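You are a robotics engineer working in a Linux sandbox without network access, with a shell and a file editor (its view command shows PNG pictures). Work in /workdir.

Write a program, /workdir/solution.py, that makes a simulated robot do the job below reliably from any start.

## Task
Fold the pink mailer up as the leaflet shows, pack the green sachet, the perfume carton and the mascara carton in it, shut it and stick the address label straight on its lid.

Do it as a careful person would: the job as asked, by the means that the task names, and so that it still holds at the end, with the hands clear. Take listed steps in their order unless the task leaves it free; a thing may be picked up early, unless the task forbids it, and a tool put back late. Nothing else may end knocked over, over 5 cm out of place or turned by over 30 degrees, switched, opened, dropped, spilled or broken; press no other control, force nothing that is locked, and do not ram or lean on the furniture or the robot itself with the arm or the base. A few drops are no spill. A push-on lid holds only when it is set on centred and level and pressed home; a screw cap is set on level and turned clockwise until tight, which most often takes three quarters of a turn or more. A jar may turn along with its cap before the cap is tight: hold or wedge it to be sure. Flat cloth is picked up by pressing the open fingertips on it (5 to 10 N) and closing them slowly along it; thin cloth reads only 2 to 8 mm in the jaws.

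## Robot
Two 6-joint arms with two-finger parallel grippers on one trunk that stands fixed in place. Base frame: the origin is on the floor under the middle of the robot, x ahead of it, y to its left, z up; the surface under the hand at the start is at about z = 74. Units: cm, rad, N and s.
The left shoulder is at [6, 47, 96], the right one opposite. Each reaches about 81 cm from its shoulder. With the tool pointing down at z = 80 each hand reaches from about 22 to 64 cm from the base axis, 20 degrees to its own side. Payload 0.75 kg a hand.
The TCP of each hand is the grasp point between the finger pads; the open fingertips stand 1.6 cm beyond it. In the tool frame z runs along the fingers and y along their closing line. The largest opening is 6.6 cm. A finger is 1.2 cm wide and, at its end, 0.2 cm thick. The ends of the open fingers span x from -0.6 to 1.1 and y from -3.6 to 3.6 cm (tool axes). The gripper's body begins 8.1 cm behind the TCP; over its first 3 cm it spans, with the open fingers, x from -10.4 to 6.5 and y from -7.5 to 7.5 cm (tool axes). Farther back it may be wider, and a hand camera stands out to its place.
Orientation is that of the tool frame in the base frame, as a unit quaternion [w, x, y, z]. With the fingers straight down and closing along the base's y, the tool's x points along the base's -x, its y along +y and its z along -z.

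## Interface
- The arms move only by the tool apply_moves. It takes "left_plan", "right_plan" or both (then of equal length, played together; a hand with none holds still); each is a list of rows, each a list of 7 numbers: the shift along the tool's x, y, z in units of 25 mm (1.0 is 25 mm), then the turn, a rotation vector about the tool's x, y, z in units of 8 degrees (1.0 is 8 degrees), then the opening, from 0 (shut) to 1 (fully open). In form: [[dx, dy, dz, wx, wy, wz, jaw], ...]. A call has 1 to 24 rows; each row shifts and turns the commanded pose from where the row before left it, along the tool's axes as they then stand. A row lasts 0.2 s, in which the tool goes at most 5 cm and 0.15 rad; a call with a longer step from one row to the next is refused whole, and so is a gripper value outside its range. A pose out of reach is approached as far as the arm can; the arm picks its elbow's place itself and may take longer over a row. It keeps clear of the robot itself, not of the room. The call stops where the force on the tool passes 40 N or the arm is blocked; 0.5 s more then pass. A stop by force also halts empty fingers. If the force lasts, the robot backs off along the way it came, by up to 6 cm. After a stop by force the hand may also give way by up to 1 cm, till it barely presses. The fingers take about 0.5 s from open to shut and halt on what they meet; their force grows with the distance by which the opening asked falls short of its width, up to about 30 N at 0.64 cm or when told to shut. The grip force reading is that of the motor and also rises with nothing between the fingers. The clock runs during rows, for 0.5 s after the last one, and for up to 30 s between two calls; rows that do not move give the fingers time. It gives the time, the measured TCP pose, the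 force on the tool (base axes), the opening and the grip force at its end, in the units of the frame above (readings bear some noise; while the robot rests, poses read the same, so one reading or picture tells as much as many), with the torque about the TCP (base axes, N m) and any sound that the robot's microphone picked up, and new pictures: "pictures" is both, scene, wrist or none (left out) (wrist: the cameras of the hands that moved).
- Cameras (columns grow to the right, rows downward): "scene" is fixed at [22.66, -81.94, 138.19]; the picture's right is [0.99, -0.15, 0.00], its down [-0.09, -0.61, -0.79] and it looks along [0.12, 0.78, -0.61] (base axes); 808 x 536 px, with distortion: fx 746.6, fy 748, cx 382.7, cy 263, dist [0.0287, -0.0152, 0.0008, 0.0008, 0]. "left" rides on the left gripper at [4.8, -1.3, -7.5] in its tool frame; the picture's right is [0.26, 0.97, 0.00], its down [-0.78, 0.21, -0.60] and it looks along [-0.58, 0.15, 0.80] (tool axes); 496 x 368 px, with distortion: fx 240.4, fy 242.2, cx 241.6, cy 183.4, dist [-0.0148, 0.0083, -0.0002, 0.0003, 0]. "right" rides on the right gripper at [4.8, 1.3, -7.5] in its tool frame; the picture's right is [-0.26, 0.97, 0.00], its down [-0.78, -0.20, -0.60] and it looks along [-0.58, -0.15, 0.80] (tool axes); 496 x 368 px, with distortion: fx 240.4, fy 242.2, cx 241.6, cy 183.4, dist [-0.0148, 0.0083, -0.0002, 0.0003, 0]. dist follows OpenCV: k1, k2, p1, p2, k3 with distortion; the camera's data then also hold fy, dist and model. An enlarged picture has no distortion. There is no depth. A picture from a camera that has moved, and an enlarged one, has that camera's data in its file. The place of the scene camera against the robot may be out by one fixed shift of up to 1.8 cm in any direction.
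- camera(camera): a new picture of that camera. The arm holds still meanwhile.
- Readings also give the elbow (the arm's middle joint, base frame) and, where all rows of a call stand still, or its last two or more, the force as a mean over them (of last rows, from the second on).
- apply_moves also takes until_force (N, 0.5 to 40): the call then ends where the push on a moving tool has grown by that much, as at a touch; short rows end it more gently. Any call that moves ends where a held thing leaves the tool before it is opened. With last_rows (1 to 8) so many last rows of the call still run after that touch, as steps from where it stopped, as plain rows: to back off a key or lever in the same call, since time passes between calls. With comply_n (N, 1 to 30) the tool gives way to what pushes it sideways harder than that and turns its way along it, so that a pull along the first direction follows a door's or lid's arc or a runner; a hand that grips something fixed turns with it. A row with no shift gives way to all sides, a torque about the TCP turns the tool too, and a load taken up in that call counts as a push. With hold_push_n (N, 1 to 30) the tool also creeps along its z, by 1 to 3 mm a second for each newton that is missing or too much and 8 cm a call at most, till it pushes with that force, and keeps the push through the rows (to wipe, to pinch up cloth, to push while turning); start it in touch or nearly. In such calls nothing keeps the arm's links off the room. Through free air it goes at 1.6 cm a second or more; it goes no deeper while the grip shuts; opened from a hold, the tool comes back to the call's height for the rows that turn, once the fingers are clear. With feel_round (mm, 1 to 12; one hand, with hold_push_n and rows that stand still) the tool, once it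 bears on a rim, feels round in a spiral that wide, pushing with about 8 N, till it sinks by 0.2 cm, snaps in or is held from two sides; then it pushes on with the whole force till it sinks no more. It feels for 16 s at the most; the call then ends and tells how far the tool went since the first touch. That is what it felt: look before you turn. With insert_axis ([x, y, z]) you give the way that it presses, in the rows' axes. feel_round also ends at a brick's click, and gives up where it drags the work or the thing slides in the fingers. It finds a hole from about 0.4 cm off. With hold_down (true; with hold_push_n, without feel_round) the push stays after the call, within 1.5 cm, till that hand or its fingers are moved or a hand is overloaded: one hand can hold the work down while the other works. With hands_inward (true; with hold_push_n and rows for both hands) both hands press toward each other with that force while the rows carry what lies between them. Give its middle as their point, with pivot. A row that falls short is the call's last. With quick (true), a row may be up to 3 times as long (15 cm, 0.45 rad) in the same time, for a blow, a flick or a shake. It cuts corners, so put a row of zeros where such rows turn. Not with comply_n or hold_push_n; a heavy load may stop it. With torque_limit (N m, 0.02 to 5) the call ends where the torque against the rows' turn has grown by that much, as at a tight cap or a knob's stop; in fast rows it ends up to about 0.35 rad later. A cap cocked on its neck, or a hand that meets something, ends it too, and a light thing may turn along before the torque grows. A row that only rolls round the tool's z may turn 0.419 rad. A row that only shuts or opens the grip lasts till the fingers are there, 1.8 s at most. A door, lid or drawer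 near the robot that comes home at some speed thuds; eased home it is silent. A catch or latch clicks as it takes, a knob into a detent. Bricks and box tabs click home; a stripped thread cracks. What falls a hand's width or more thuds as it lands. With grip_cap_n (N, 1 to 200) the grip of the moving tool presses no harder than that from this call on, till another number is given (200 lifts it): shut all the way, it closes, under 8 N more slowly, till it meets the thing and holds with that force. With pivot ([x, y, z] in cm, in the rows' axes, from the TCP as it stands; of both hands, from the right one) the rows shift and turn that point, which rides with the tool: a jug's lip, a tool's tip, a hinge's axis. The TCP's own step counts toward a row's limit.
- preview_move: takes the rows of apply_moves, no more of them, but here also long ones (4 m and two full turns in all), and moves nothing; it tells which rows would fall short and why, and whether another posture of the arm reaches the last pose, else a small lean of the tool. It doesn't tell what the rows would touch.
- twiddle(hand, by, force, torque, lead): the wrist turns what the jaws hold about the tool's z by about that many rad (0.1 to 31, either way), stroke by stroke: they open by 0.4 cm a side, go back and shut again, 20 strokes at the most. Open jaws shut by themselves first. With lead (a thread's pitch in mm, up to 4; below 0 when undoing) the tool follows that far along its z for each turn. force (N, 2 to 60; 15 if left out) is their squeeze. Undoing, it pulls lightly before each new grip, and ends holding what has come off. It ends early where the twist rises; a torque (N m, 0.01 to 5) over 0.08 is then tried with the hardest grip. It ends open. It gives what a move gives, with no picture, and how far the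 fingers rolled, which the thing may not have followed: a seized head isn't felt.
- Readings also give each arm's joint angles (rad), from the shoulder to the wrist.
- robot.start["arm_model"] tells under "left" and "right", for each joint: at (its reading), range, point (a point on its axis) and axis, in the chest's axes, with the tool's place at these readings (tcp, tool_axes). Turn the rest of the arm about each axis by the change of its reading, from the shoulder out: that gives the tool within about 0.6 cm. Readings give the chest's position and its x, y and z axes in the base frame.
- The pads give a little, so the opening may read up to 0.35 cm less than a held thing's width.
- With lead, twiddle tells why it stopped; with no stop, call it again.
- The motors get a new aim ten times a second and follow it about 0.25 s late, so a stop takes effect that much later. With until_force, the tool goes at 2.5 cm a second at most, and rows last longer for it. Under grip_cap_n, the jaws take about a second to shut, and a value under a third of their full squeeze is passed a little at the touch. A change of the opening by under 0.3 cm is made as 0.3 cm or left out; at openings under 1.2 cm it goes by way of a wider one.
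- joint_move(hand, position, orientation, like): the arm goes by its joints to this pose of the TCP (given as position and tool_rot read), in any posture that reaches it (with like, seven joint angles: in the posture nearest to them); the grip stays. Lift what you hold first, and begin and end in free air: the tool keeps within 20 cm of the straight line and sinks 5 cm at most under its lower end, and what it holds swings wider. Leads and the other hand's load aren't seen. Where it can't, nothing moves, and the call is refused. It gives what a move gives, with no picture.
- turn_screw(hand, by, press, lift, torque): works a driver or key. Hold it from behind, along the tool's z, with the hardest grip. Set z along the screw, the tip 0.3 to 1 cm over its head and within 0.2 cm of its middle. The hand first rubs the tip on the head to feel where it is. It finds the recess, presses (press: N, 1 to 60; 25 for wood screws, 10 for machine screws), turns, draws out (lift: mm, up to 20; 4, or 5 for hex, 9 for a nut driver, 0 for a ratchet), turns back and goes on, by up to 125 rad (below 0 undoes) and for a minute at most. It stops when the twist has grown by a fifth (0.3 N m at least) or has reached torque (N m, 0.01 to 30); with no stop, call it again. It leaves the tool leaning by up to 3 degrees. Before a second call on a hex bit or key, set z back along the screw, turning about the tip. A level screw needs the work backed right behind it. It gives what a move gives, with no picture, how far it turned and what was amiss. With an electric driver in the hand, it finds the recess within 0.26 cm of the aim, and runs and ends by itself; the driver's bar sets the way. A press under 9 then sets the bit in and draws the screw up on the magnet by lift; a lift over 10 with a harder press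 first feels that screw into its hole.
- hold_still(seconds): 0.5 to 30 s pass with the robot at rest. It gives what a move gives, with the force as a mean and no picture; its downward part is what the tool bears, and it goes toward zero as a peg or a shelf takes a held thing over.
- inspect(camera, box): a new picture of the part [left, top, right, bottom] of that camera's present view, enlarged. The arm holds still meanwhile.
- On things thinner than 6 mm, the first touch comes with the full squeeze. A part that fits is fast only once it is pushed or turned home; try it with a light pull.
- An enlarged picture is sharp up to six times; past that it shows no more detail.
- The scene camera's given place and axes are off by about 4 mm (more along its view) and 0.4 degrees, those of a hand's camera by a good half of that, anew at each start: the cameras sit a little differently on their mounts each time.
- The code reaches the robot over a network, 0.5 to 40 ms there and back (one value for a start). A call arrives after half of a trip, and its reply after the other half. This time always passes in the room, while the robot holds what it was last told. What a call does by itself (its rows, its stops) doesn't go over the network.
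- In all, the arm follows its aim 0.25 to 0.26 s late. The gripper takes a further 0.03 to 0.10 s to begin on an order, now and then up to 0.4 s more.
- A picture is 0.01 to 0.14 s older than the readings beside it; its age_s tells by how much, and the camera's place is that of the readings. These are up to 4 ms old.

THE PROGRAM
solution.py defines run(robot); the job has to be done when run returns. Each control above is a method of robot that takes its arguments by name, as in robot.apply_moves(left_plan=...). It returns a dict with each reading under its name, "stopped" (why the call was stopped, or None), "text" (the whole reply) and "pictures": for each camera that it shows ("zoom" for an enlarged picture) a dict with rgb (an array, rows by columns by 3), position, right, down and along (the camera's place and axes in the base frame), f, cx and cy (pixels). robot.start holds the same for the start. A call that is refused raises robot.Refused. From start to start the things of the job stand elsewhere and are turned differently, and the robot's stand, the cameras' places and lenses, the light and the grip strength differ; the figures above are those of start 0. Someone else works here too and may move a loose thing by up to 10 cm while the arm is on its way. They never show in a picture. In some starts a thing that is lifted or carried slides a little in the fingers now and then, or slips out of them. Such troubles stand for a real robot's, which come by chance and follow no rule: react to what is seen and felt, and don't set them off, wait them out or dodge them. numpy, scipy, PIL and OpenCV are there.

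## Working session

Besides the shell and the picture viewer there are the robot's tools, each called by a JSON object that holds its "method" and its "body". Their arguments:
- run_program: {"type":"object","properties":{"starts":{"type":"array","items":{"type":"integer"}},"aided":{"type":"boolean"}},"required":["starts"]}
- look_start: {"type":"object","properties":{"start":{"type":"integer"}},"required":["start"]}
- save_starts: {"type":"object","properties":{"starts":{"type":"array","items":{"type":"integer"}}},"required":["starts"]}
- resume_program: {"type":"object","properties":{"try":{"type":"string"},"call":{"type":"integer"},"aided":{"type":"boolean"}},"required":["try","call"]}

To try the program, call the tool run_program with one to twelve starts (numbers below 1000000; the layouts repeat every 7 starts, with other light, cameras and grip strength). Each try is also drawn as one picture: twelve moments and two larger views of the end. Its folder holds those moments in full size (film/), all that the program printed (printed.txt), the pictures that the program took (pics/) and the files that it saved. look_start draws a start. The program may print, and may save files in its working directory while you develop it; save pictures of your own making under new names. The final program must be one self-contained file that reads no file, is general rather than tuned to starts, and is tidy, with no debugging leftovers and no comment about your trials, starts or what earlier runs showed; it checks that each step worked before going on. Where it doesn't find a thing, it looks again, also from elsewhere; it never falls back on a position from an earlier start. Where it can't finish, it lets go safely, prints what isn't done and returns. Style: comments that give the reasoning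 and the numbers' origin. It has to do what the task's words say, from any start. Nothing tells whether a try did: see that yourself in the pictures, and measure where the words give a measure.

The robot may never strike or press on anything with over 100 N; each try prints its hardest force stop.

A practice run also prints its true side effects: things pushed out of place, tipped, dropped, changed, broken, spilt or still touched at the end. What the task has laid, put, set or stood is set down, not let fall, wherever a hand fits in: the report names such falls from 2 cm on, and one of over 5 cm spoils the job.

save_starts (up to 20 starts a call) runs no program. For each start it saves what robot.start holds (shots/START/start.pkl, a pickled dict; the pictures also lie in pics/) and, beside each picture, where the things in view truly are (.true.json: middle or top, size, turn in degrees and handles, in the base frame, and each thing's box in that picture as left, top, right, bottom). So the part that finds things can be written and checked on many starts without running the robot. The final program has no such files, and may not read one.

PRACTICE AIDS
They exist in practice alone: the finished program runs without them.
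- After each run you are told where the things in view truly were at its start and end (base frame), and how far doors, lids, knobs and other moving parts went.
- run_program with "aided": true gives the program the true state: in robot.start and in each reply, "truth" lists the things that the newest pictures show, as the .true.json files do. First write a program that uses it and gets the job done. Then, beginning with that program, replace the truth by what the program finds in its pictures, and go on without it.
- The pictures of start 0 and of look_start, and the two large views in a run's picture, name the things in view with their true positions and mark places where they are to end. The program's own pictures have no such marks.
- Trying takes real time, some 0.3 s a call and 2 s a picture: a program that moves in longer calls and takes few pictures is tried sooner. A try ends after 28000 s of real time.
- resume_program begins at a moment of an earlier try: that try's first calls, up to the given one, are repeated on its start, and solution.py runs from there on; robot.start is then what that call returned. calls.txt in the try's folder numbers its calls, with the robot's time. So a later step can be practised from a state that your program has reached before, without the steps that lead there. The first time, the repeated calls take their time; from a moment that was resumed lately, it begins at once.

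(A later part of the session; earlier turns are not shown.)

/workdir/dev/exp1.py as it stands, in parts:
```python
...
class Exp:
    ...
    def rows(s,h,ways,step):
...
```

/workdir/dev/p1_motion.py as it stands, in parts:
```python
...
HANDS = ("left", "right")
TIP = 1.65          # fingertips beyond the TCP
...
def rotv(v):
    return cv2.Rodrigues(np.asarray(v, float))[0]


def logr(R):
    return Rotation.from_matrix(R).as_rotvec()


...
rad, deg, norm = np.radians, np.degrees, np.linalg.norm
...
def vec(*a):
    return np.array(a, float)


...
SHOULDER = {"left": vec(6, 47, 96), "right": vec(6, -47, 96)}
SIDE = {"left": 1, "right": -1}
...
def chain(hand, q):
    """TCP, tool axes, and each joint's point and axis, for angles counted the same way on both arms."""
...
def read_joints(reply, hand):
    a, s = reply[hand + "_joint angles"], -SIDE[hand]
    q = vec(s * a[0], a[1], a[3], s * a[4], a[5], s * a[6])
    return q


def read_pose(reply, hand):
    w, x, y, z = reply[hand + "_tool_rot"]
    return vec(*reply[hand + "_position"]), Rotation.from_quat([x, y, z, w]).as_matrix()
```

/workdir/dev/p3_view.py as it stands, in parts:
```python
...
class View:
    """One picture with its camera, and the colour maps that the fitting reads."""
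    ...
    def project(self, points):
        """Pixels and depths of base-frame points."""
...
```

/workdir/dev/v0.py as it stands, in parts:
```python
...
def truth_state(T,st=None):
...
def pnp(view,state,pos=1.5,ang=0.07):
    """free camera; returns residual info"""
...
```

{"method": "run_program", "body": {"starts": [2,6], "aided": true}}

```text
start 2: the program ran to its end; ended at 33 s after 16 calls; force stops 0; side effects: none; picture: runs/016_start2/film.png
truly, at the start (base frame, cm): pink mailer middle [37.0, -1.5, 74.1], turned -85.0 degrees; green sachet middle [46.6, -34.2, 78.4], turned -90.0 degrees; pink mailer inside top [37.4, -1.5, 74.3], turned -85.0 degrees; perfume carton middle [39.1, -34.2, 77.2], turned -87.0 degrees; mascara carton middle [31.6, -34.2, 77.2], turned -81.0 degrees; address label middle [38.8, 37.5, 81.5], turned -105.0 degrees; pink mailer left outer wall middle [35.8, 10.9, 74.1], turned to -0.0 degrees (shut 90.0, open 0.0); pink mailer left front ear middle [27.3, 9.2, 74.1], turned to -0.0 degrees (shut 90.0, open 0.0); pink mailer front wall middle [28.2, -2.3, 74.1], turned to 0.0 degrees (shut 90.0, open 0.0); pink mailer left wall top middle [35.5, 14.4, 74.1], turned to 0.0 degrees (shut 90.0, open 0.0); pink mailer left back ear middle [44.6, 10.7, 74.1], turned to 0.0 degrees (shut 90.0, open 0.0); pink mailer back wall middle [45.7, -0.7, 74.1], turned to -0.0 degrees (shut 90.0, open 0.0); pink mailer left inner wall middle [35.2, 17.8, 74.1], turned to 0.0 degrees (shut 90.0, open 0.0); pink mailer right outer wall middle [38.1, -14.0, 74.1], turned to -0.0 degrees (shut 90.0, open 0.0); pink mailer right front ear middle [29.4, -13.7, 74.1], turned to -0.0 degrees (shut 90.0, open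 0.0); pink mailer left lid wing middle [53.4, 10.5, 74.1], turned to 0.0 degrees (shut 90.0, open 0.0)
truly, at the end (base frame, cm): pink mailer middle [37.0, -1.5, 74.1], turned -85.0 degrees; green sachet middle [46.6, -34.2, 78.4], turned -90.0 degrees; pink mailer inside top [37.4, -1.5, 74.3], turned -85.0 degrees; perfume carton middle [39.1, -34.2, 77.2], turned -87.0 degrees; mascara carton middle [31.6, -34.2, 77.2], turned -81.0 degrees; address label middle [38.8, 37.5, 81.5], turned -105.0 degrees; pink mailer left outer wall middle [35.8, 10.9, 74.1], turned to -0.0 degrees (shut 90.0, open 0.0); pink mailer left wall top middle [35.5, 14.4, 74.1], turned to 0.0 degrees (shut 90.0, open 0.0); pink mailer right outer wall middle [38.1, -14.0, 74.1], turned to -0.0 degrees (shut 90.0, open 0.0); pink mailer left back ear middle [44.6, 10.7, 74.1], turned to 0.0 degrees (shut 90.0, open 0.0); pink mailer right back ear middle [46.6, -12.2, 74.1], turned to 0.0 degrees (shut 90.0, open 0.0); pink mailer right wall top middle [38.4, -17.4, 74.1], turned to 0.0 degrees (shut 90.0, open 0.0); pink mailer left inner wall middle [35.2, 17.8, 74.1], turned to 0.0 degrees (shut 90.0, open 0.0); pink mailer right inner wall middle [38.7, -20.8, 74.1], turned to 0.0 degrees (shut 90.0, open 0.0); pink mailer left front ear middle [27.3, 9.2, 74.1], turned to -0.0 degrees (shut 90.0, open 0.0); pink mailer right front ear middle [29.4, -13.7, 74.1], turned to -0.0 degrees (shut 90.0, open 0.0)
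truly, parts that move: pink mailer left outer wall turns from 90 (shut) to 0 (open) degrees: -0 at the start, -0 to -0 on the way, -0 at the end; pink mailer left front ear turns from 90 (shut) to 0 (open) degrees: -0 at the start, -0 to -0 on the way, -0 at the end; pink mailer front wall turns from 90 (shut) to 0 (open) degrees: 0 at the start, 0 to 0 on the way, 0 at the end; pink mailer left wall top turns from 90 (shut) to 0 (open) degrees: 0 at the start, 0 to 0 on the way, 0 at the end; pink mailer left back ear turns from 90 (shut) to 0 (open) degrees: 0 at the start, 0 to 0 on the way, 0 at the end; pink mailer back wall turns from 90 (shut) to 0 (open) degrees: -0 at the start, -0 to -0 on the way, -0 at the end; pink mailer left inner wall turns from 90 (shut) to 0 (open) degrees: 0 at the start, 0 to 0 on the way, 0 at the end; pink mailer right outer wall turns from 90 (shut) to 0 (open) degrees: -0 at the start, -0 to -0 on the way, -0 at the end
l 2.0 tip 4.0 13.1 16.0 err -0.0 0.1 0.0 F 5.9 -6.6 -0.6 r 2.0 tip 4.0 -13.0 16.0 err -0.0 0.0 -0.0 F -6.9 -4.2 -0.5 |  | 37.0 -1.5 74.1 y5 t0
l 3.7 tip 3.9 13.8 8.1 err -0.1 -0.2 0.1 F 1.5 -1.4 1.8 r 3.7 tip 4.0 -14.0 7.9 err -0.0 -0.0 -0.1 F 0.8 1.9 2.9 |  | 37.0 -1.5 74.1 y5 t0
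l 5.4 tip -0.1 13.9 8.3 err -0.1 -0.1 0.3 F 5.6 -3.4 -4.0 r 5.4 tip -0.1 -14.0 8.1 err -0.1 0.0 0.1 F 5.5 1.6 -3.2 |  | 37.0 -1.5 74.1 y5 t0
l 7.5 tip 1.9 13.0 10.1 err -0.1 0.0 0.1 F -3.2 5.8 0.7 r 7.5 tip 2.0 -13.0 10.1 err 0.0 -0.0 0.1 F -0.1 0.0 -4.4 |  | 37.0 -1.5 74.1 y5 t0
l 9.9 tip 2.9 13.1 14.1 err -0.1 0.1 0.1 F -5.9 7.4 -0.7 r 9.9 tip 3.0 -13.1 14.0 err 0.0 -0.1 -0.0 F -7.2 -5.7 -0.3 |  | 37.0 -1.5 74.1 y5 t0
l 11.2 tip 6.0 12.9 14.1 err -0.0 -0.1 0.1 F -6.1 5.8 -0.5 r 11.2 tip 6.0 -13.0 14.0 err 0.0 -0.0 0.0 F -7.8 -4.8 0.0 |  | 37.0 -1.5 74.1 y5 t0
l 14.1 tip 5.8 13.8 10.1 err -0.2 -0.2 0.1 F 0.4 -2.0 1.5 r 14.1 tip 5.9 -14.0 9.8 err -0.1 0.0 -0.2 F 1.3 0.5 2.5 |  | 37.0 -1.5 74.1 y5 t0
l 16.9 tip 5.9 11.9 10.1 err -0.1 -0.1 0.1 F 5.3 -3.3 -4.9 r 16.9 tip 6.0 -12.1 9.9 err 0.0 -0.1 -0.1 F 6.3 1.2 -3.4 |  | 37.0 -1.5 74.1 y5 t0
l 19.6 tip 3.9 11.0 12.2 err -0.1 0.0 0.2 F 0.5 -0.2 -4.7 r 19.6 tip 4.0 -11.0 12.1 err 0.0 -0.0 0.1 F -0.4 -0.7 -4.5 |  | 37.0 -1.5 74.1 y5 t0
l 21.1 tip 1.8 11.1 20.1 err -0.2 0.1 0.1 F -0.5 1.2 -4.5 r 21.1 tip 2.0 -11.1 20.0 err -0.0 -0.1 0.0 F 0.2 -0.2 -3.2 |  | 37.0 -1.5 74.1 y5 t0
l 23.3 tip 3.8 11.9 14.2 err -0.2 -0.1 0.2 F 1.7 -2.0 2.7 r 23.3 tip 4.0 -11.9 14.0 err -0.0 0.1 0.0 F -5.5 -0.4 2.0 |  | 37.0 -1.5 74.1 y5 t0
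l 25.8 tip 5.8 13.1 14.1 err -0.2 0.1 0.1 F -6.2 4.6 0.6 r 25.8 tip 6.0 -13.0 14.1 err -0.0 0.0 0.1 F -2.1 -1.8 -2.7 |  | 37.0 -1.5 74.1 y5 t0
l 28.6 tip -2.1 13.9 18.3 err -0.1 -0.1 0.3 F 5.1 -6.1 0.0 r 28.6 tip -2.1 -14.1 17.9 err -0.1 -0.1 -0.1 F 5.8 4.8 -0.4 |  | 37.0 -1.5 74.1 y5 t0
l 30.1 tip 7.8 16.1 20.1 err -0.2 0.1 0.1 F -3.1 1.6 -1.6 r 30.1 tip 7.9 -16.2 19.9 err -0.1 -0.2 -0.1 F -6.2 -2.9 -0.5 |  | 37.0 -1.5 74.1 y5 t0
l 31.8 tip -4.0 18.1 10.4 err -0.0 0.1 0.4 F 2.8 -1.6 2.0 r 31.8 tip -4.0 -18.1 10.3 err 0.0 -0.1 0.3 F 4.7 3.9 -1.9 |  | 37.0 -1.5 74.1 y5 t0
l 33.3 tip 3.8 13.2 16.0 err -0.2 0.2 -0.0 F -5.4 6.5 -0.4 r 33.3 tip 4.0 -13.2 15.9 err 0.0 -0.2 -0.1 F -5.7 -4.6 -0.9 |  | 37.0 -1.5 74.1 y5 t0

start 6: the program ran to its end; ended at 34 s after 16 calls; force stops 0; side effects: none; picture: runs/016_start6/film.png
truly, at the start (base frame, cm): pink mailer middle [35.6, 2.9, 74.1], turned -103.0 degrees; green sachet middle [46.9, -32.9, 78.4], turned -79.0 degrees; pink mailer inside top [36.0, 2.8, 74.3], turned -103.0 degrees; perfume carton middle [39.6, -34.4, 77.2], turned -76.0 degrees; mascara carton middle [32.2, -35.8, 77.2], turned -70.0 degrees; address label middle [35.5, 40.6, 81.5], turned -120.0 degrees; pink mailer right inner wall middle [31.2, -16.1, 74.1], turned to 0.0 degrees (shut 90.0, open 0.0); sample block middle [39.1, -34.5, 75.2], turned -79.0 degrees; pink mailer right wall top middle [32.0, -12.7, 74.1], turned to 0.0 degrees (shut 90.0, open 0.0); pink mailer front wall middle [27.0, 4.8, 74.1], turned to 0.0 degrees (shut 90.0, open 0.0); pink mailer right outer wall middle [32.8, -9.3, 74.1], turned to -0.0 degrees (shut 90.0, open 0.0); pink mailer right back ear middle [41.5, -10.3, 74.1], turned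 to 0.0 degrees (shut 90.0, open 0.0); pink mailer left outer wall middle [38.3, 15.0, 74.1], turned to -0.0 degrees (shut 90.0, open 0.0); pink mailer left front ear middle [29.7, 16.0, 74.1], turned to -0.0 degrees (shut 90.0, open 0.0); pink mailer back wall middle [44.2, 0.9, 74.1], turned to -0.0 degrees (shut 90.0, open 0.0); pink mailer left wall top middle [39.1, 18.4, 74.1], turned to 0.0 degrees (shut 90.0, open 0.0)
truly, at the end (base frame, cm): pink mailer middle [35.6, 2.9, 74.1], turned -103.0 degrees; green sachet middle [46.9, -32.9, 78.4], turned -79.0 degrees; pink mailer inside top [36.0, 2.8, 74.3], turned -103.0 degrees; perfume carton middle [39.6, -34.4, 77.2], turned -76.0 degrees; mascara carton middle [32.2, -35.8, 77.2], turned -70.0 degrees; address label middle [35.5, 40.6, 81.5], turned -120.0 degrees; pink mailer right outer wall middle [32.8, -9.3, 74.1], turned to -0.0 degrees (shut 90.0, open 0.0); pink mailer right wall top middle [32.0, -12.7, 74.1], turned to 0.0 degrees (shut 90.0, open 0.0); pink mailer right back ear middle [41.5, -10.3, 74.1], turned to 0.0 degrees (shut 90.0, open 0.0); pink mailer left outer wall middle [38.3, 15.0, 74.1], turned to -0.0 degrees (shut 90.0, open 0.0); pink mailer left wall top middle [39.1, 18.4, 74.1], turned to 0.0 degrees (shut 90.0, open 0.0); pink mailer left back ear middle [46.6, 12.1, 74.1], turned to 0.0 degrees (shut 90.0, open 0.0); pink mailer right inner wall middle [31.2, -16.1, 74.1], turned to 0.0 degrees (shut 90.0, open 0.0); pink mailer left inner wall middle [39.9, 21.8, 74.1], turned to 0.0 degrees (shut 90.0, open 0.0); pink mailer left front ear middle [29.7, 16.0, 74.1], turned to -0.0 degrees (shut 90.0, open 0.0); pink mailer back wall middle [44.2, 0.9, 74.1], turned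 to -0.0 degrees (shut 90.0, open 0.0)
truly, parts that move: pink mailer right inner wall turns from 90 (shut) to 0 (open) degrees: 0 at the start, 0 to 0 on the way, 0 at the end; pink mailer right wall top turns from 90 (shut) to 0 (open) degrees: 0 at the start, 0 to 0 on the way, 0 at the end; pink mailer front wall turns from 90 (shut) to 0 (open) degrees: 0 at the start, 0 to 0 on the way, 0 at the end; pink mailer right outer wall turns from 90 (shut) to 0 (open) degrees: -0 at the start, -0 to -0 on the way, -0 at the end; pink mailer right back ear turns from 90 (shut) to 0 (open) degrees: 0 at the start, 0 to 0 on the way, 0 at the end; pink mailer left outer wall turns from 90 (shut) to 0 (open) degrees: -0 at the start, -0 to -0 on the way, -0 at the end; pink mailer left front ear turns from 90 (shut) to 0 (open) degrees: -0 at the start, -0 to -0 on the way, -0 at the end; pink mailer back wall turns from 90 (shut) to 0 (open) degrees: -0 at the start, -0 to -0 on the way, -0 at the end
l 1.8 tip 3.9 13.2 16.0 err -0.1 0.2 0.0 F 0.8 -0.2 1.9 r 1.8 tip 4.0 -13.0 16.0 err 0.0 0.0 -0.0 F -3.8 -6.6 -0.7 |  | 35.6 2.9 74.1 y-13 t0
l 3.5 tip 3.9 13.8 8.1 err -0.1 -0.2 0.1 F 1.3 -0.3 2.7 r 3.5 tip 4.0 -14.0 8.0 err 0.0 -0.0 -0.0 F 1.2 2.4 2.7 |  | 35.6 2.9 74.1 y-13 t0
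l 5.1 tip -0.1 13.8 8.2 err -0.1 -0.2 0.2 F 7.0 -1.8 -2.4 r 5.1 tip 0.1 -14.0 8.0 err 0.1 -0.0 0.0 F 3.1 5.3 -3.6 |  | 35.6 2.9 74.1 y-13 t0
l 7.3 tip 2.0 12.8 10.2 err -0.0 -0.2 0.2 F 0.5 -0.4 -2.9 r 7.3 tip 2.3 -13.2 9.9 err 0.3 -0.2 -0.1 F -1.9 -6.5 1.1 |  | 35.6 2.9 74.1 y-13 t0
l 9.6 tip 3.0 13.0 14.1 err 0.0 -0.0 0.1 F -6.7 3.4 -0.6 r 9.6 tip 3.0 -13.1 13.9 err 0.0 -0.1 -0.1 F -3.8 -7.7 -0.6 |  | 35.6 2.9 74.1 y-13 t0
l 11.0 tip 6.1 13.0 14.1 err 0.1 -0.0 0.1 F -7.9 3.2 -0.7 r 11.0 tip 6.1 -13.1 13.7 err 0.1 -0.1 -0.3 F 4.5 6.8 -0.6 |  | 35.6 2.9 74.1 y-13 t0
l 14.0 tip 5.9 13.8 10.0 err -0.1 -0.2 0.0 F 0.8 -0.0 1.5 r 14.0 tip 6.0 -14.0 9.9 err -0.0 -0.0 -0.1 F 0.3 1.2 1.8 |  | 35.6 2.9 74.1 y-13 t0
l 16.8 tip 5.9 11.9 9.9 err -0.1 -0.1 -0.1 F 7.0 -0.7 -4.6 r 16.8 tip 6.1 -12.1 10.0 err 0.1 -0.1 -0.0 F 4.8 4.3 -4.0 |  | 35.6 2.9 74.1 y-13 t0
l 19.5 tip 3.9 10.8 12.1 err -0.1 -0.2 0.1 F -0.5 0.2 -4.4 r 19.5 tip 4.1 -11.1 12.0 err 0.1 -0.1 0.0 F 0.5 -0.2 -4.5 |  | 35.6 2.9 74.1 y-13 t0
l 21.1 tip 1.9 10.8 20.1 err -0.1 -0.2 0.1 F -0.4 -0.6 -3.3 r 21.1 tip 2.0 -11.1 19.9 err -0.0 -0.1 -0.1 F 0.5 -0.8 -3.9 |  | 35.6 2.9 74.1 y-13 t0
l 23.2 tip 4.0 11.8 14.2 err -0.0 -0.2 0.2 F -5.9 -0.0 1.6 r 23.2 tip 3.9 -12.0 14.0 err -0.1 -0.0 -0.0 F 0.2 1.4 3.0 |  | 35.6 2.9 74.1 y-13 t0
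l 25.8 tip 6.0 12.9 14.0 err 0.0 -0.1 -0.0 F 1.3 0.0 -4.5 r 25.8 tip 6.0 -13.1 13.9 err 0.0 -0.1 -0.1 F -4.4 -5.9 0.5 |  | 35.6 2.9 74.1 y-13 t0
l 28.6 tip -2.1 13.9 17.9 err -0.1 -0.1 -0.1 F 6.1 -3.9 -0.6 r 28.6 tip -1.9 -14.1 17.9 err 0.1 -0.1 -0.1 F -0.2 -0.0 -4.5 |  | 35.6 2.9 74.1 y-13 t0
l 30.1 tip 8.0 16.0 20.0 err -0.0 0.0 0.0 F -7.1 1.5 -1.4 r 30.1 tip 7.9 -16.0 19.9 err -0.1 -0.0 -0.1 F 3.9 6.8 0.6 |  | 35.6 2.9 74.1 y-13 t0
l 31.9 tip -4.0 17.8 10.1 err -0.0 -0.2 0.1 F 6.0 -1.8 -2.5 r 31.9 tip -3.9 -18.1 10.0 err 0.1 -0.1 -0.0 F 0.9 0.1 2.8 |  | 35.6 2.9 74.1 y-13 t0
l 33.5 tip 4.0 12.9 16.1 err -0.0 -0.1 0.1 F -6.8 3.7 0.6 r 33.5 tip 4.0 -13.2 15.9 err -0.0 -0.2 -0.1 F -3.9 -6.6 -0.9 |  | 35.6 2.9 74.1 y-13 t0
```

```bash
ls /workdir/runs | tail -3
```

```text
015_start2
016_start2
016_start6
```

```bash
cd /workdir && cat > dev/t2.py <<'E'
exec(open('/workdir/dev/v0.py').read())
D={}
for s in (2,6):
  for c in HANDS:
    D[s,c]=[]
    for f in sorted(glob.glob(f'runs/016_start{s}/pic0*.pkl')):
        r=pickle.load(open(f,'rb')); st=truth_state(r['truth'])
        v=View(r['pictures'][c]); o=pnp(v,st)
        p,R=read_pose(r,c); dR=v.axes@o['A0'].T; tip=p+TIP*R[:,2]; dt=dR@(tip-o['e0'])+v.eye-tip
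        print(s,c[0],o['n'],o['N'],'%.2f'%np.sqrt(np.mean(o['r']**2)),'dtip',dt,'tool',R.T@dt,'drot(tool)',deg(R.T@logr(dR)),'sd %.2f'%np.sqrt(np.trace(o['cov'][:3,:3])),'q',read_joints(r,c))
        o.update(q=read_joints(r,c),p=p,R=R,eye=v.eye,axes=v.axes,F=r[c+'_wrist_force'],st=st); D[s,c].append(o)
pickle.dump(D,open('dev/cal.pkl','wb'))
E
python dev/t2.py
```

```text
2 l 194 197 0.47 dtip [ 0.08 -0.04 -0.42] tool [-0.08  0.03  0.42] drot(tool) [-2.01 -2.12  1.03] sd 0.13 q [-0.75  0.41  1.49 -0.14  1.11 -0.79]
2 l 217 223 0.50 dtip [-0.98 -0.29 -0.92] tool [1.   0.44 0.83] drot(tool) [-2.09  1.04  2.18] sd 0.07 q [-0.56  0.44  1.96 -1.15  0.6   0.29]
2 l 256 266 0.54 dtip [-0.74 -0.44 -0.61] tool [ 0.85 -0.23  0.59] drot(tool) [-0.84  0.82  2.66] sd 0.06 q [-0.73  0.31  2.13 -1.11  0.31  0.46]
2 l 219 218 0.51 dtip [-0.16 -0.64 -0.37] tool [-0.14 -0.56  0.48] drot(tool) [-0.93 -0.74  2.52] sd 0.08 q [-0.85  0.32  1.93  0.05  0.45 -0.11]
2 l 367 369 0.59 dtip [ 0.37 -0.09 -0.5 ] tool [-0.12  0.36  0.5 ] drot(tool) [-2.85  1.4   0.69] sd 0.06 q [-0.82  0.5   1.4  -0.    1.23  0.66]
2 l 342 347 0.62 dtip [ 0.07 -0.05 -0.8 ] tool [0.13 0.17 0.77] drot(tool) [-2.11  2.33  0.69] sd 0.06 q [-0.67  0.53  1.38 -0.28  1.18  0.92]
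2 l 277 282 0.50 dtip [-0.75 -0.08 -1.32] tool [0.64 0.56 1.26] drot(tool) [-3.16  1.39  0.74] sd 0.06 q [-0.48  0.61  1.56 -0.81  1.11  0.39]
2 l 226 239 0.58 dtip [-1.51 -0.55 -1.03] tool [1.03 1.31 0.93] drot(tool) [-3.26  0.86  1.45] sd 0.05 q [-0.49  0.5   1.94 -1.55  0.76  0.15]
2 l 167 171 0.55 dtip [-1.08 -0.4  -0.99] tool [-0.5   1.11  0.91] drot(tool) [-1.03 -2.33  1.93] sd 0.16 q [-0.59  0.39  1.92 -1.2   0.64 -1.31]
2 l 233 235 0.55 dtip [ 0.07 -0.53 -0.57] tool [0.24 0.12 0.73] drot(tool) [ 1.42 -1.73  1.83] sd 0.18 q [-0.8   0.21  1.71 -0.2   0.81 -2.53]
2 l 337 341 0.50 dtip [-1.74 -0.72 -1.19] tool [-0.85  1.79  1.01] drot(tool) [-2.89 -2.12  1.03] sd 0.06 q [-0.48  0.42  2.06 -1.74  0.89 -0.73]
2 l 190 192 0.58 dtip [-0.6  -0.17 -0.99] tool [0.02 0.65 0.97] drot(tool) [-1.15 -2.76  1.75] sd 0.13 q [-0.58  0.41  1.66 -0.61  0.9  -1.2 ]
2 l 223 230 0.54 dtip [ 0.34  0.09 -0.39] tool [-0.33  0.1   0.4 ] drot(tool) [-1.07 -2.67  1.15] sd 0.12 q [-0.89  0.28  1.61 -0.01  1.16 -0.97]
2 l 178 181 0.41 dtip [ 0.07 -0.08 -0.66] tool [0.09 0.09 0.65] drot(tool) [-1.97 -1.11  1.64] sd 0.25 q [-0.65  0.26  1.63 -0.14  0.93 -0.33]
2 l 248 248 0.55 dtip [ 0.02 -0.04 -0.56] tool [0.03 0.11 0.55] drot(tool) [-1.71 -0.78  2.39] sd 0.07 q [-0.79  0.21  2.05 -0.28  0.69 -0.33]
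2 l 195 198 0.48 dtip [ 0.11 -0.04 -0.39] tool [-0.1   0.02  0.4 ] drot(tool) [-2.03 -2.12  1.05] sd 0.13 q [-0.75  0.41  1.5  -0.13  1.11 -0.78]
2 r 217 217 0.41 dtip [-0.23  1.09  0.05] tool [0.13 1.1  0.14] drot(tool) [-1.63 -2.83 -0.2 ] sd 0.12 q [0.68 0.45 1.44 0.15 1.17 0.53]
2 r 213 228 0.48 dtip [-0.26  0.14 -0.33] tool [ 0.24 -0.09  0.36] drot(tool) [ 1.26 -2.8  -0.39] sd 0.08 q [ 0.45  0.51  1.82  0.98  0.81 -0.34]
2 r 249 259 0.42 dtip [-0.24  0.01 -0.16] tool [0.27 0.02 0.11] drot(tool) [ 1.89 -2.44 -0.51] sd 0.07 q [ 0.57  0.35  2.07  1.02  0.52 -0.64]
2 r 226 231 0.48 dtip [-0.41  0.95  0.17] tool [-0.56  0.88  0.07] drot(tool) [ 1.1  -3.48 -0.39] sd 0.08 q [ 0.72  0.32  1.93  0.22  0.47 -0.41]
2 r 360 359 0.58 dtip [-0.43  0.82 -0.37] tool [-0.85  0.35  0.37] drot(tool) [ 2.87 -2.37 -0.21] sd 0.06 q [ 0.75  0.51  1.39 -0.    1.25 -0.9 ]
2 r 308 314 0.57 dtip [-0.39  0.59 -0.41] tool [-0.51  0.27  0.58] drot(tool) [ 3.18 -1.45 -0.2 ] sd 0.06 q [ 0.6   0.59  1.28  0.27  1.29 -1.13]
2 r 273 277 0.43 dtip [-0.42  0.61 -0.68] tool [-0.01  0.13  1.  ] drot(tool) [ 1.69 -2.97 -0.24] sd 0.06 q [ 0.42  0.72  1.35  0.71  1.31 -0.46]
2 r 177 186 0.59 dtip [-0.28  0.07 -0.64] tool [ 0.   -0.54  0.44] drot(tool) [ 0.7  -2.83 -0.16] sd 0.07 q [ 0.39  0.59  1.77  1.28  0.95 -0.06]
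2 r 184 191 0.72 dtip [ 0.26  0.03 -0.67] tool [-0.47  0.27  0.48] drot(tool) [-2.67 -1.23  0.05] sd 0.08 q [0.48 0.46 1.78 1.04 0.85 1.26]
2 r 251 265 0.58 dtip [0.33 0.76 0.18] tool [0.78 0.27 0.18] drot(tool) [-2.71  1.76 -0.25] sd 0.14 q [0.69 0.23 1.69 0.32 0.89 2.18]
2 r 358 364 0.48 dtip [-0.22 -0.03 -1.2 ] tool [-1.09 -0.22  0.49] drot(tool) [-2.04 -2.21 -0.2 ] sd 0.06 q [0.37 0.52 1.88 1.46 1.07 0.84]
2 r 209 213 0.55 dtip [ 0.1   0.62 -0.3 ] tool [0.18 0.4  0.55] drot(tool) [-2.76 -1.96 -0.47] sd 0.12 q [0.5  0.5  1.51 0.59 1.08 1.02]
2 r 264 266 0.48 dtip [-0.17  1.13 -0.09] tool [0.08 1.13 0.17] drot(tool) [-2.56 -2.65 -0.46] sd 0.11 q [0.79 0.26 1.65 0.03 1.16 0.7 ]
2 r 149 151 0.43 dtip [-0.17  0.76 -0.14] tool [-0.1   0.71  0.34] drot(tool) [-0.53 -3.6  -0.34] sd 0.27 q [0.56 0.32 1.53 0.22 1.01 0.04]
2 r 254 254 0.53 dtip [-0.1   0.86 -0.13] tool [-0.24  0.76  0.34] drot(tool) [-0.27 -3.48 -0.56] sd 0.07 q [ 0.64  0.23  2.01  0.32  0.79 -0.  ]
2 r 216 217 0.42 dtip [-0.18  1.07  0.06] tool [0.09 1.07 0.13] drot(tool) [-1.58 -2.8  -0.19] sd 0.12 q [0.67 0.44 1.45 0.16 1.17 0.53]
6 l 224 224 0.52 dtip [0.13 0.05 0.13] tool [-0.11  0.05 -0.14] drot(tool) [2.09 0.41 2.26] sd 0.13 q [-0.65  0.45  1.43 -0.18  1.2  -0.37]
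6 l 243 250 0.57 dtip [0.74 0.25 0.22] tool [-0.66  0.17 -0.43] drot(tool) [ 1.67 -1.77  1.93] sd 0.08 q [-0.42  0.56  1.73 -0.92  0.93  0.41]
6 l 254 263 0.56 dtip [0.73 0.37 0.14] tool [-0.55  0.54 -0.32] drot(tool) [ 0.53 -1.72  1.37] sd 0.07 q [-0.51  0.37  2.02 -0.98  0.64  0.75]
6 l 209 218 0.52 dtip [0.46 0.18 0.01] tool [-0.05  0.5   0.01] drot(tool) [ 0.14 -1.44  1.09] sd 0.09 q [-0.66  0.32  1.93 -0.39  0.52  0.73]
6 l 365 369 0.67 dtip [-0.01 -0.2  -0.23] tool [-0.19  0.04  0.23] drot(tool) [ 0.63 -2.58  2.4 ] sd 0.06 q [-0.73  0.5   1.41 -0.01  1.24  1.06]
6 l 333 340 0.69 dtip [ 0.1  -0.27  0.02] tool [-0.25  0.16  0.01] drot(tool) [-0.01 -2.87  2.62] sd 0.06 q [-0.59  0.61  1.23 -0.27  1.34  1.27]
6 l 279 303 0.59 dtip [ 0.45 -0.17  0.15] tool [-0.45  0.04 -0.23] drot(tool) [ 1.87 -2.51  3.08] sd 0.07 q [-0.42  0.79  1.21 -0.67  1.44  0.52]
6 l 197 215 0.63 dtip [0.85 0.36 0.14] tool [-0.74 -0.21 -0.53] drot(tool) [ 2.59 -1.1   2.37] sd 0.06 q [-0.37  0.66  1.65 -1.17  1.09  0.05]
6 l 196 206 0.55 dtip [0.47 0.38 0.21] tool [-0.18 -0.36 -0.49] drot(tool) [1.75 1.76 2.02] sd 0.11 q [-0.46  0.51  1.7  -0.98  0.99 -1.2 ]
6 l 224 233 0.62 dtip [-0.03  0.01  0.06] tool [ 0.02  0.03 -0.06] drot(tool) [-0.16  1.4   1.99] sd 0.16 q [-0.65  0.24  1.68 -0.39  0.95 -1.97]
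6 l 367 379 0.59 dtip [0.74 0.46 0.15] tool [-0.11 -0.62 -0.62] drot(tool) [2.48 1.6  2.76] sd 0.06 q [-0.34  0.58  1.76 -1.33  1.2  -0.87]
6 l 210 214 0.63 dtip [0.15 0.14 0.11] tool [-0.13 -0.01 -0.19] drot(tool) [2.04 0.97 2.68] sd 0.12 q [-0.49  0.56  1.42 -0.58  1.19 -0.91]
6 l 256 258 0.56 dtip [ 0.16  0.15 -0.09] tool [-0.12  0.19  0.08] drot(tool) [2.24 0.66 2.27] sd 0.11 q [-0.75  0.24  1.67 -0.05  1.15 -0.5 ]
6 l 192 196 0.46 dtip [ 0.32  0.1  -0.02] tool [-0.21  0.26  0.02] drot(tool) [ 2.07 -1.1   2.06] sd 0.24 q [-0.53  0.36  1.47 -0.28  1.06  0.15]
6 l 260 262 0.59 dtip [ 0.46 -0.01 -0.01] tool [-0.4   0.24 -0.02] drot(tool) [ 1.7  -1.08  1.82] sd 0.07 q [-0.58  0.26  1.98 -0.35  0.84  0.22]
6 l 225 225 0.52 dtip [0.13 0.06 0.12] tool [-0.11  0.06 -0.13] drot(tool) [2.13 0.38 2.26] sd 0.12 q [-0.66  0.45  1.43 -0.18  1.2  -0.37]
6 r 207 218 0.51 dtip [ 0.06  0.52 -0.01] tool [0.06 0.51 0.1 ] drot(tool) [ 0.12 -2.16  0.66] sd 0.13 q [0.83 0.36 1.57 0.1  1.06 1.02]
6 r 222 240 0.60 dtip [-0.67  0.11 -0.58] tool [ 0.68 -0.41  0.42] drot(tool) [ 1.42 -0.37 -0.47] sd 0.08 q [ 0.68  0.36  2.11  1.36  0.42 -0.32]
6 r 251 256 0.60 dtip [-0.47  0.4  -0.05] tool [0.48 0.37 0.12] drot(tool) [ 0.22 -0.83 -0.6 ] sd 0.07 q [ 0.89  0.28  2.19  1.03  0.13 -0.14]
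6 r 218 228 0.50 dtip [-0.38  1.06  0.03] tool [-0.31  1.07  0.11] drot(tool) [-0.24 -2.01 -0.34] sd 0.09 q [ 0.97  0.31  1.96 -0.31  0.48  0.57]
6 r 360 362 0.58 dtip [ 0.1   0.54 -0.33] tool [-0.56  0.02  0.32] drot(tool) [ 2.93 -0.49  0.95] sd 0.06 q [ 0.89  0.47  1.45 -0.01  1.22 -0.45]
6 r 325 336 0.63 dtip [-0.07  0.45 -0.43] tool [-0.32  0.11  0.53] drot(tool) [2.64 0.43 0.66] sd 0.06 q [ 0.73  0.45  1.53  0.27  1.08 -0.73]
6 r 271 281 0.46 dtip [-0.51  0.22 -0.94] tool [ 0.42 -0.33  0.95] drot(tool) [ 2.48 -0.27  0.48] sd 0.06 q [ 0.54  0.48  1.78  0.9   0.92 -0.35]
6 r 210 216 0.66 dtip [-1.17  0.21 -0.97] tool [ 0.63 -1.31  0.51] drot(tool) [ 2.26 -0.19  0.03] sd 0.06 q [ 0.6   0.41  2.12  1.86  0.61 -0.31]
6 r 175 182 0.65 dtip [-0.64  0.06 -0.79] tool [-0.61 -0.65  0.5 ] drot(tool) [-0.18 -1.21  0.2 ] sd 0.09 q [0.7  0.32 2.04 1.35 0.44 1.33]
6 r 231 245 0.60 dtip [ 0.05  0.67 -0.12] tool [ 0.54 -0.23  0.35] drot(tool) [-1.12  0.66  0.16] sd 0.17 q [0.91 0.18 1.76 0.04 0.77 2.85]
6 r 344 346 0.56 dtip [-1.49  0.32 -1.2 ] tool [-1.1  -1.53  0.48] drot(tool) [ 1.57 -1.92  0.49] sd 0.06 q [0.61 0.34 2.23 2.07 0.77 0.55]
6 r 202 204 0.55 dtip [-0.3   0.19 -0.56] tool [ 0.04 -0.33  0.57] drot(tool) [-0.78 -1.47 -0.03] sd 0.13 q [0.66 0.32 1.81 0.59 0.74 1.37]
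6 r 241 251 0.56 dtip [ 0.18  0.41 -0.11] tool [-0.07  0.43  0.15] drot(tool) [-0.87 -2.37  0.6 ] sd 0.11 q [ 0.99  0.28  1.63 -0.03  1.16  1.23]
6 r 147 154 0.50 dtip [ 0.07  0.55 -0.18] tool [-0.06  0.48  0.32] drot(tool) [ 0.27 -2.1   0.29] sd 0.27 q [0.76 0.18 1.73 0.02 0.89 0.63]
6 r 253 252 0.58 dtip [ 0.02  0.55 -0.14] tool [-0.06  0.49  0.27] drot(tool) [-0.02 -1.74 -0.42] sd 0.07 q [0.94 0.19 2.08 0.16 0.64 0.7 ]
6 r 206 217 0.50 dtip [ 0.06  0.52 -0.02] tool [0.06 0.51 0.1 ] drot(tool) [ 0.13 -2.19  0.68] sd 0.13 q [0.83 0.36 1.58 0.09 1.06 1.02]
```

```bash
cd /workdir && cat > dev/t3.py <<'E'
exec(open('/workdir/dev/v0.py').read())
from scipy.optimize import least_squares
D=pickle.load(open('dev/cal.pkl','rb'))
def grav(h,q):
    p,R,pts,ax=chain(h,q); w=pts[3]; e=pts[2]; s=pts[0]
    ms=[((s+e)/2,1.0,2),((e+w)/2,0.9,3),(w+8*R[:,2],1.0,6)]
    tau=np.zeros(6)
    for c,m,n in ms: tau[:n]+=(np.cross(ax[:n],(c-pts[:n])/100)@vec(0,0,-9.8*m))
    return tau
def model(x,h,o,parts):
    q=o['q']; dq=x['off'].copy()
    if 'gain' in parts: dq+=x['gain']*(q-vec(0.7*-SIDE[h],.4,1.7,0,1,0))
    if 'ecc' in parts: dq+=x['ecc'][:6]*np.sin(q)+x['ecc'][6:]*np.cos(q)
    if 'flex' in parts: dq+=x['flex']*grav(h,q)
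    if 'play' in parts: dq+=x['play']*np.tanh(grav(h,q)/0.05)
    p0,R0,_,_=chain(h,q); p1,R1,_,_=chain(h,q+dq)
    if 'base' in parts:
        B=rotv(x['base'][3:]); p1=SHOULDER[h]+B@(p1-SHOULDER[h])+x['base'][:3]; R1=B@R1
    e=R0.T@(o['e0']-p0); A=R0.T@o['A0']
    if 'cam' in parts: e=e+x['cam'][:3]; A=rotv(x['cam'][3:])@A
    return p1+R1@e,R1@A
SD=dict(off=[.05]*6,gain=[.03]*6,ecc=[.02]*12,flex=[.01,.003,.003,.03,.03,.03],play=[.01]*6,cam=[.3]*3+[.01]*3,base=[.3]*3+[.005]*3)
for parts in (['off'],['off','cam'],['off','cam','gain'],['off','cam','flex'],['off','cam','play'],['off','cam','base'],['off','cam','ecc'],['off','cam','gain','flex'],['off','cam','gain','flex','base']):
  print(parts)
  for (s,h),L in D.items():
    sd=np.concatenate([SD[p] for p in parts]); ix=np.cumsum([0]+[len(SD[p]) for p in parts])
    un=lambda z:{p:(z*sd)[ix[i]:ix[i+1]] for i,p in enumerate(parts)}
    def res(z,raw=False):
        out=[];tp=[]
        for o in L:
            e,A=model(un(z),h,o,parts); d=np.r_[e-o['eye'],logr(A@o['axes'].T)]
            out.append(np.linalg.solve(np.linalg.cholesky(o['cov']+np.diag([.02**2]*3+[.0005**2]*3)),d))
            tip=o['p']+TIP*o['R'][:,2]; tp.append(d[:3]+np.cross(d[3:],tip-o['e0']))
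        return np.array(tp) if raw else np.r_[np.concatenate(out),z]
    f=least_squares(res,np.zeros(len(sd))); x=un(f.x); tp=res(f.x,True)
    print('  ',s,h[0],'chi2 %.0f'%(2*f.cost),'tip rms',np.sqrt((tp**2).mean(0)),{k:(deg(v) if k in('off','play') else v*100 if k in('gain','flex') else np.r_[v[:3],deg(v[3:])] if k in('cam','base') else '') for k,v in x.items()} if len(parts) in(2,3) and 'ecc' not in parts else '')
E
python dev/t3.py | sed 's/array//g'
```

```text
['off']
   2 l chi2 702 tip rms [0.11 0.13 0.13] 
   2 r chi2 4319 tip rms [0.28 0.21 0.21] 
   6 l chi2 1302 tip rms [0.16 0.14 0.14] 
   6 r chi2 610 tip rms [0.09 0.08 0.14] 
['off', 'cam']
   2 l chi2 251 tip rms [0.08 0.06 0.09] {'off': ([-1.44,  0.18, -0.02,  3.59, -0.55, -1.73]), 'cam': ([ 0.01,  0.1 ,  0.33,  0.03, -0.07, -0.18])}
   2 r chi2 1802 tip rms [0.11 0.19 0.19] {'off': ([ 1.03, -1.15,  1.75, -0.43, -3.86,  0.24]), 'cam': ([ 0.21,  0.26,  0.3 , -0.27, -0.28,  0.44])}
   6 l chi2 356 tip rms [0.07 0.08 0.1 ] {'off': ([ 0.88, -0.17,  0.44, -2.46, -0.4 ,  4.19]), 'cam': ([-0.09,  0.2 ,  0.08, -0.04, -0.24, -0.02])}
   6 r chi2 449 tip rms [0.09 0.09 0.13] {'off': ([ 1.38, -0.38,  0.56, -2.59, -1.7 ,  3.01]), 'cam': ([-0.08, -0.01,  0.3 , -0.01,  0.04,  0.11])}
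['off', 'cam', 'gain']
   2 l chi2 171 tip rms [0.08 0.07 0.09] {'off': ([-1.46,  0.13,  0.12,  3.56, -0.78, -1.8 ]), 'cam': ([-0.01,  0.13,  0.3 ,  0.06, -0.01, -0.14]), 'gain': ([-0.53, -0.71, -0.72, -0.09, -0.79, -0.18])}
   2 r chi2 1054 tip rms [0.1  0.16 0.17] {'off': ([ 0.89, -1.99,  2.34, -0.07, -3.88,  0.22]), 'cam': ([ 0.09,  0.22,  0.7 , -0.22, -0.07,  0.31]), 'gain': ([ 0.96,  1.16, -0.94, -1.03, -1.37, -0.19])}
   6 l chi2 278 tip rms [0.06 0.08 0.09] {'off': ([ 1.  , -0.27,  0.62, -2.64, -0.53,  4.36]), 'cam': ([-0.13,  0.19,  0.06, -0.09, -0.16, -0.01]), 'gain': ([-0.92,  0.29, -0.36, -0.08, -0.41, -0.13])}
   6 r chi2 367 tip rms [0.1  0.09 0.14] {'off': ([ 1.39, -0.57,  0.83, -2.58, -1.95,  3.07]), 'cam': ([-0.12, -0.02,  0.34, -0.02,  0.11,  0.12]), 'gain': ([ 0.12, -0.31, -0.71, -0.11, -0.77, -0.08])}
['off', 'cam', 'flex']
   2 l chi2 243 tip rms [0.08 0.06 0.09] {'off': ([-1.45,  0.31, -0.24,  3.59, -0.57, -1.75]), 'cam': ([ 0.01,  0.11,  0.32,  0.05, -0.06, -0.18]), 'flex': ([-0.  , -0.03,  0.1 ,  0.26, -0.08,  0.  ])}
   2 r chi2 1199 tip rms [0.09 0.17 0.17] {'off': ([ 0.85, -2.69,  2.27,  0.05, -3.83,  0.15]), 'cam': ([ 0.15,  0.26,  0.55, -0.21, -0.16,  0.31]), 'flex': ([-0.  ,  0.23, -0.08,  2.89,  0.07,  0.  ])}
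   6 l chi2 309 tip rms [0.07 0.07 0.09] {'off': ([ 0.96, -0.68,  0.76, -2.6 , -0.42,  4.31]), 'cam': ([-0.12,  0.18,  0.13, -0.09, -0.19, -0.01]), 'flex': ([ 0.  ,  0.09, -0.09,  0.32, -0.32,  0.  ])}
   6 r chi2 420 tip rms [0.09 0.09 0.12] {'off': ([ 1.41, -0.54,  0.38, -2.61, -1.74,  3.04]), 'cam': ([-0.09, -0.02,  0.3 , -0.02,  0.07,  0.15]), 'flex': ([-0.  ,  0.03,  0.1 ,  0.42,  0.26,  0.  ])}
['off', 'cam', 'play']
   2 l chi2 242 tip rms [0.08 0.07 0.09] {'off': ([-1.44,  0.15, -0.02,  3.54, -0.55, -1.74]), 'cam': ([ 0.01,  0.11,  0.34,  0.04, -0.06, -0.17]), 'play': ([-0.  ,  0.01, -0.  ,  0.09,  0.02,  0.  ])}
   2 r chi2 1671 tip rms [0.1  0.18 0.19] {'off': ([ 0.97, -1.16,  1.75, -0.06, -3.88,  0.19]), 'cam': ([ 0.21,  0.26,  0.34, -0.24, -0.26,  0.4 ]), 'play': ([ 0.  , -0.05,  0.07,  0.36, -0.08,  0.  ])}
   6 l chi2 339 tip rms [0.07 0.07 0.1 ] {'off': ([ 0.9 , -0.17,  0.46, -2.47, -0.43,  4.23]), 'cam': ([-0.1 ,  0.19,  0.07, -0.07, -0.23,  0.01]), 'play': ([ 0.  , -0.01,  0.02, -0.05, -0.06,  0.  ])}
   6 r chi2 437 tip rms [0.09 0.09 0.12] {'off': ([ 1.39, -0.4 ,  0.55, -2.58, -1.71,  3.05]), 'cam': ([-0.08, -0.02,  0.31, -0.02,  0.05,  0.1 ]), 'play': ([-0.  , -0.02,  0.02,  0.06,  0.03,  0.  ])}
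['off', 'cam', 'base']
   2 l chi2 204 tip rms [0.07 0.07 0.09] {'off': ([-1.14, -0.21,  0.27,  3.71, -0.55, -1.56]), 'cam': ([-0.01,  0.08,  0.24, -0.05, -0.01, -0.11]), 'base': ([-0.08, -0.25, -0.22, -0.12,  0.2 , -0.01])}
   2 r chi2 272 tip rms [0.06 0.05 0.11] {'off': ([ 0.26, -0.08, -0.14, -0.7 , -3.6 ,  0.14]), 'cam': ([ 0.03,  0.3 ,  0.28, -0.01,  0.03,  0.04]), 'base': ([-1.24, -0.14, -0.09,  0.36,  0.46,  0.  ])}
   6 l chi2 198 tip rms [0.06 0.07 0.09] {'off': ([ 0.8 ,  0.47,  0.  , -2.44, -0.46,  4.  ]), 'cam': ([-0.16,  0.16,  0.12, -0.11, -0.11,  0.08]), 'base': ([-0.18,  0.29, -0.08, -0.39, -0.25,  0.01])}
   6 r chi2 210 tip rms [0.09 0.07 0.1 ] {'off': ([ 0.82, -0.27,  0.36, -2.72, -1.6 ,  2.61]), 'cam': ([-0.15,  0.03,  0.09,  0.14,  0.16,  0.09]), 'base': ([-0.46,  0.27, -0.34,  0.23,  0.05,  0.01])}
['off', 'cam', 'ecc']
   2 l chi2 163 tip rms [0.08 0.07 0.09] 
   2 r chi2 1000 tip rms [0.1  0.15 0.16] 
   6 l chi2 272 tip rms [0.06 0.08 0.09] 
   6 r chi2 353 tip rms [0.1  0.09 0.13] 
['off', 'cam', 'gain', 'flex']
   2 l chi2 163 tip rms [0.07 0.07 0.1 ] 
   2 r chi2 868 tip rms [0.08 0.13 0.17] 
   6 l chi2 211 tip rms [0.05 0.08 0.09] 
   6 r chi2 365 tip rms [0.1  0.09 0.14] 
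['off', 'cam', 'gain', 'flex', 'base']
   2 l chi2 135 tip rms [0.06 0.08 0.09] 
   2 r chi2 191 tip rms [0.05 0.06 0.11] 
   6 l chi2 142 tip rms [0.04 0.07 0.09] 
   6 r chi2 175 tip rms [0.09 0.08 0.11] 
```

```bash
cd /workdir
cat > dev/t4.py <<'E'
exec(open('/workdir/dev/v0.py').read())
acc=[];rows=[]
for s in range(14):
    r=pickle.load(open(f'shots/{s}/start.pkl','rb'))
    for c in HANDS:
        v=View(r['pictures'][c]); p,R=read_pose(r,c)
        e=R.T@(v.eye-p); A=R.T@v.axes
        if s<3: print(e,A.T.round(3).tolist(),v.focal,v.centre,r[c+'_grip_width'])
        v.eye=e; v.axes=A
        row=[]
        for sg in (1,-1):
            y=sg*SIDE[c]*3.3
            pts=np.array([[.55,y,1.65],[-.55,y,1.65],[1.0,y,-.5],[-1.0,y,-.5],[.55,y*3.5/3.3,1.65]])
            px,_=v.project(pts); c0=np.round(px[:2].mean(0)).astype(int)
            im=cv2.resize(v.rgb[c0[1]-35:c0[1]+35,c0[0]-35:c0[0]+35,::-1],None,fx=5,fy=5,interpolation=cv2.INTER_CUBIC)
            im=(255*(im/255.)**.6).astype(np.uint8)
            for q in px: cv2.circle(im,tuple(np.round((q-c0+35.5)*5).astype(int)),3,(0,255,0),-1)
            row.append(im if c=='left' else im[:,::-1])
        if s in(0,1,2): rows+=row
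cv2.imwrite('dev/m.png',np.vstack([np.hstack(rows[i:i+4]) for i in (0,4,8)]))
E
python dev/t4.py
```

```text
[ 4.75 -1.24 -7.58] [[0.256, 0.967, 0.001], [-0.776, 0.206, -0.596], [-0.577, 0.153, 0.803]] [240.4 242.2] [241.6 183.4] 6.59
[ 4.71  1.26 -7.56] [[-0.255, 0.967, 0.001], [-0.776, -0.204, -0.597], [-0.577, -0.153, 0.802]] [240.4 242.2] [241.6 183.4] 6.59
[ 4.77 -1.28 -7.6 ] [[0.256, 0.967, 0.0], [-0.776, 0.205, -0.596], [-0.577, 0.152, 0.803]] [240.4 242.2] [241.6 183.4] 6.59
[ 4.73  1.22 -7.56] [[-0.257, 0.966, 0.001], [-0.776, -0.206, -0.597], [-0.577, -0.154, 0.802]] [240.4 242.2] [241.6 183.4] 6.59
[ 4.79 -1.25 -7.61] [[0.257, 0.966, 0.002], [-0.775, 0.208, -0.597], [-0.577, 0.152, 0.803]] [240.4 242.2] [241.6 183.4] 6.6
[ 4.83  1.32 -7.53] [[-0.256, 0.967, 0.002], [-0.775, -0.204, -0.598], [-0.577, -0.154, 0.802]] [240.4 242.2] [241.6 183.4] 6.6
```

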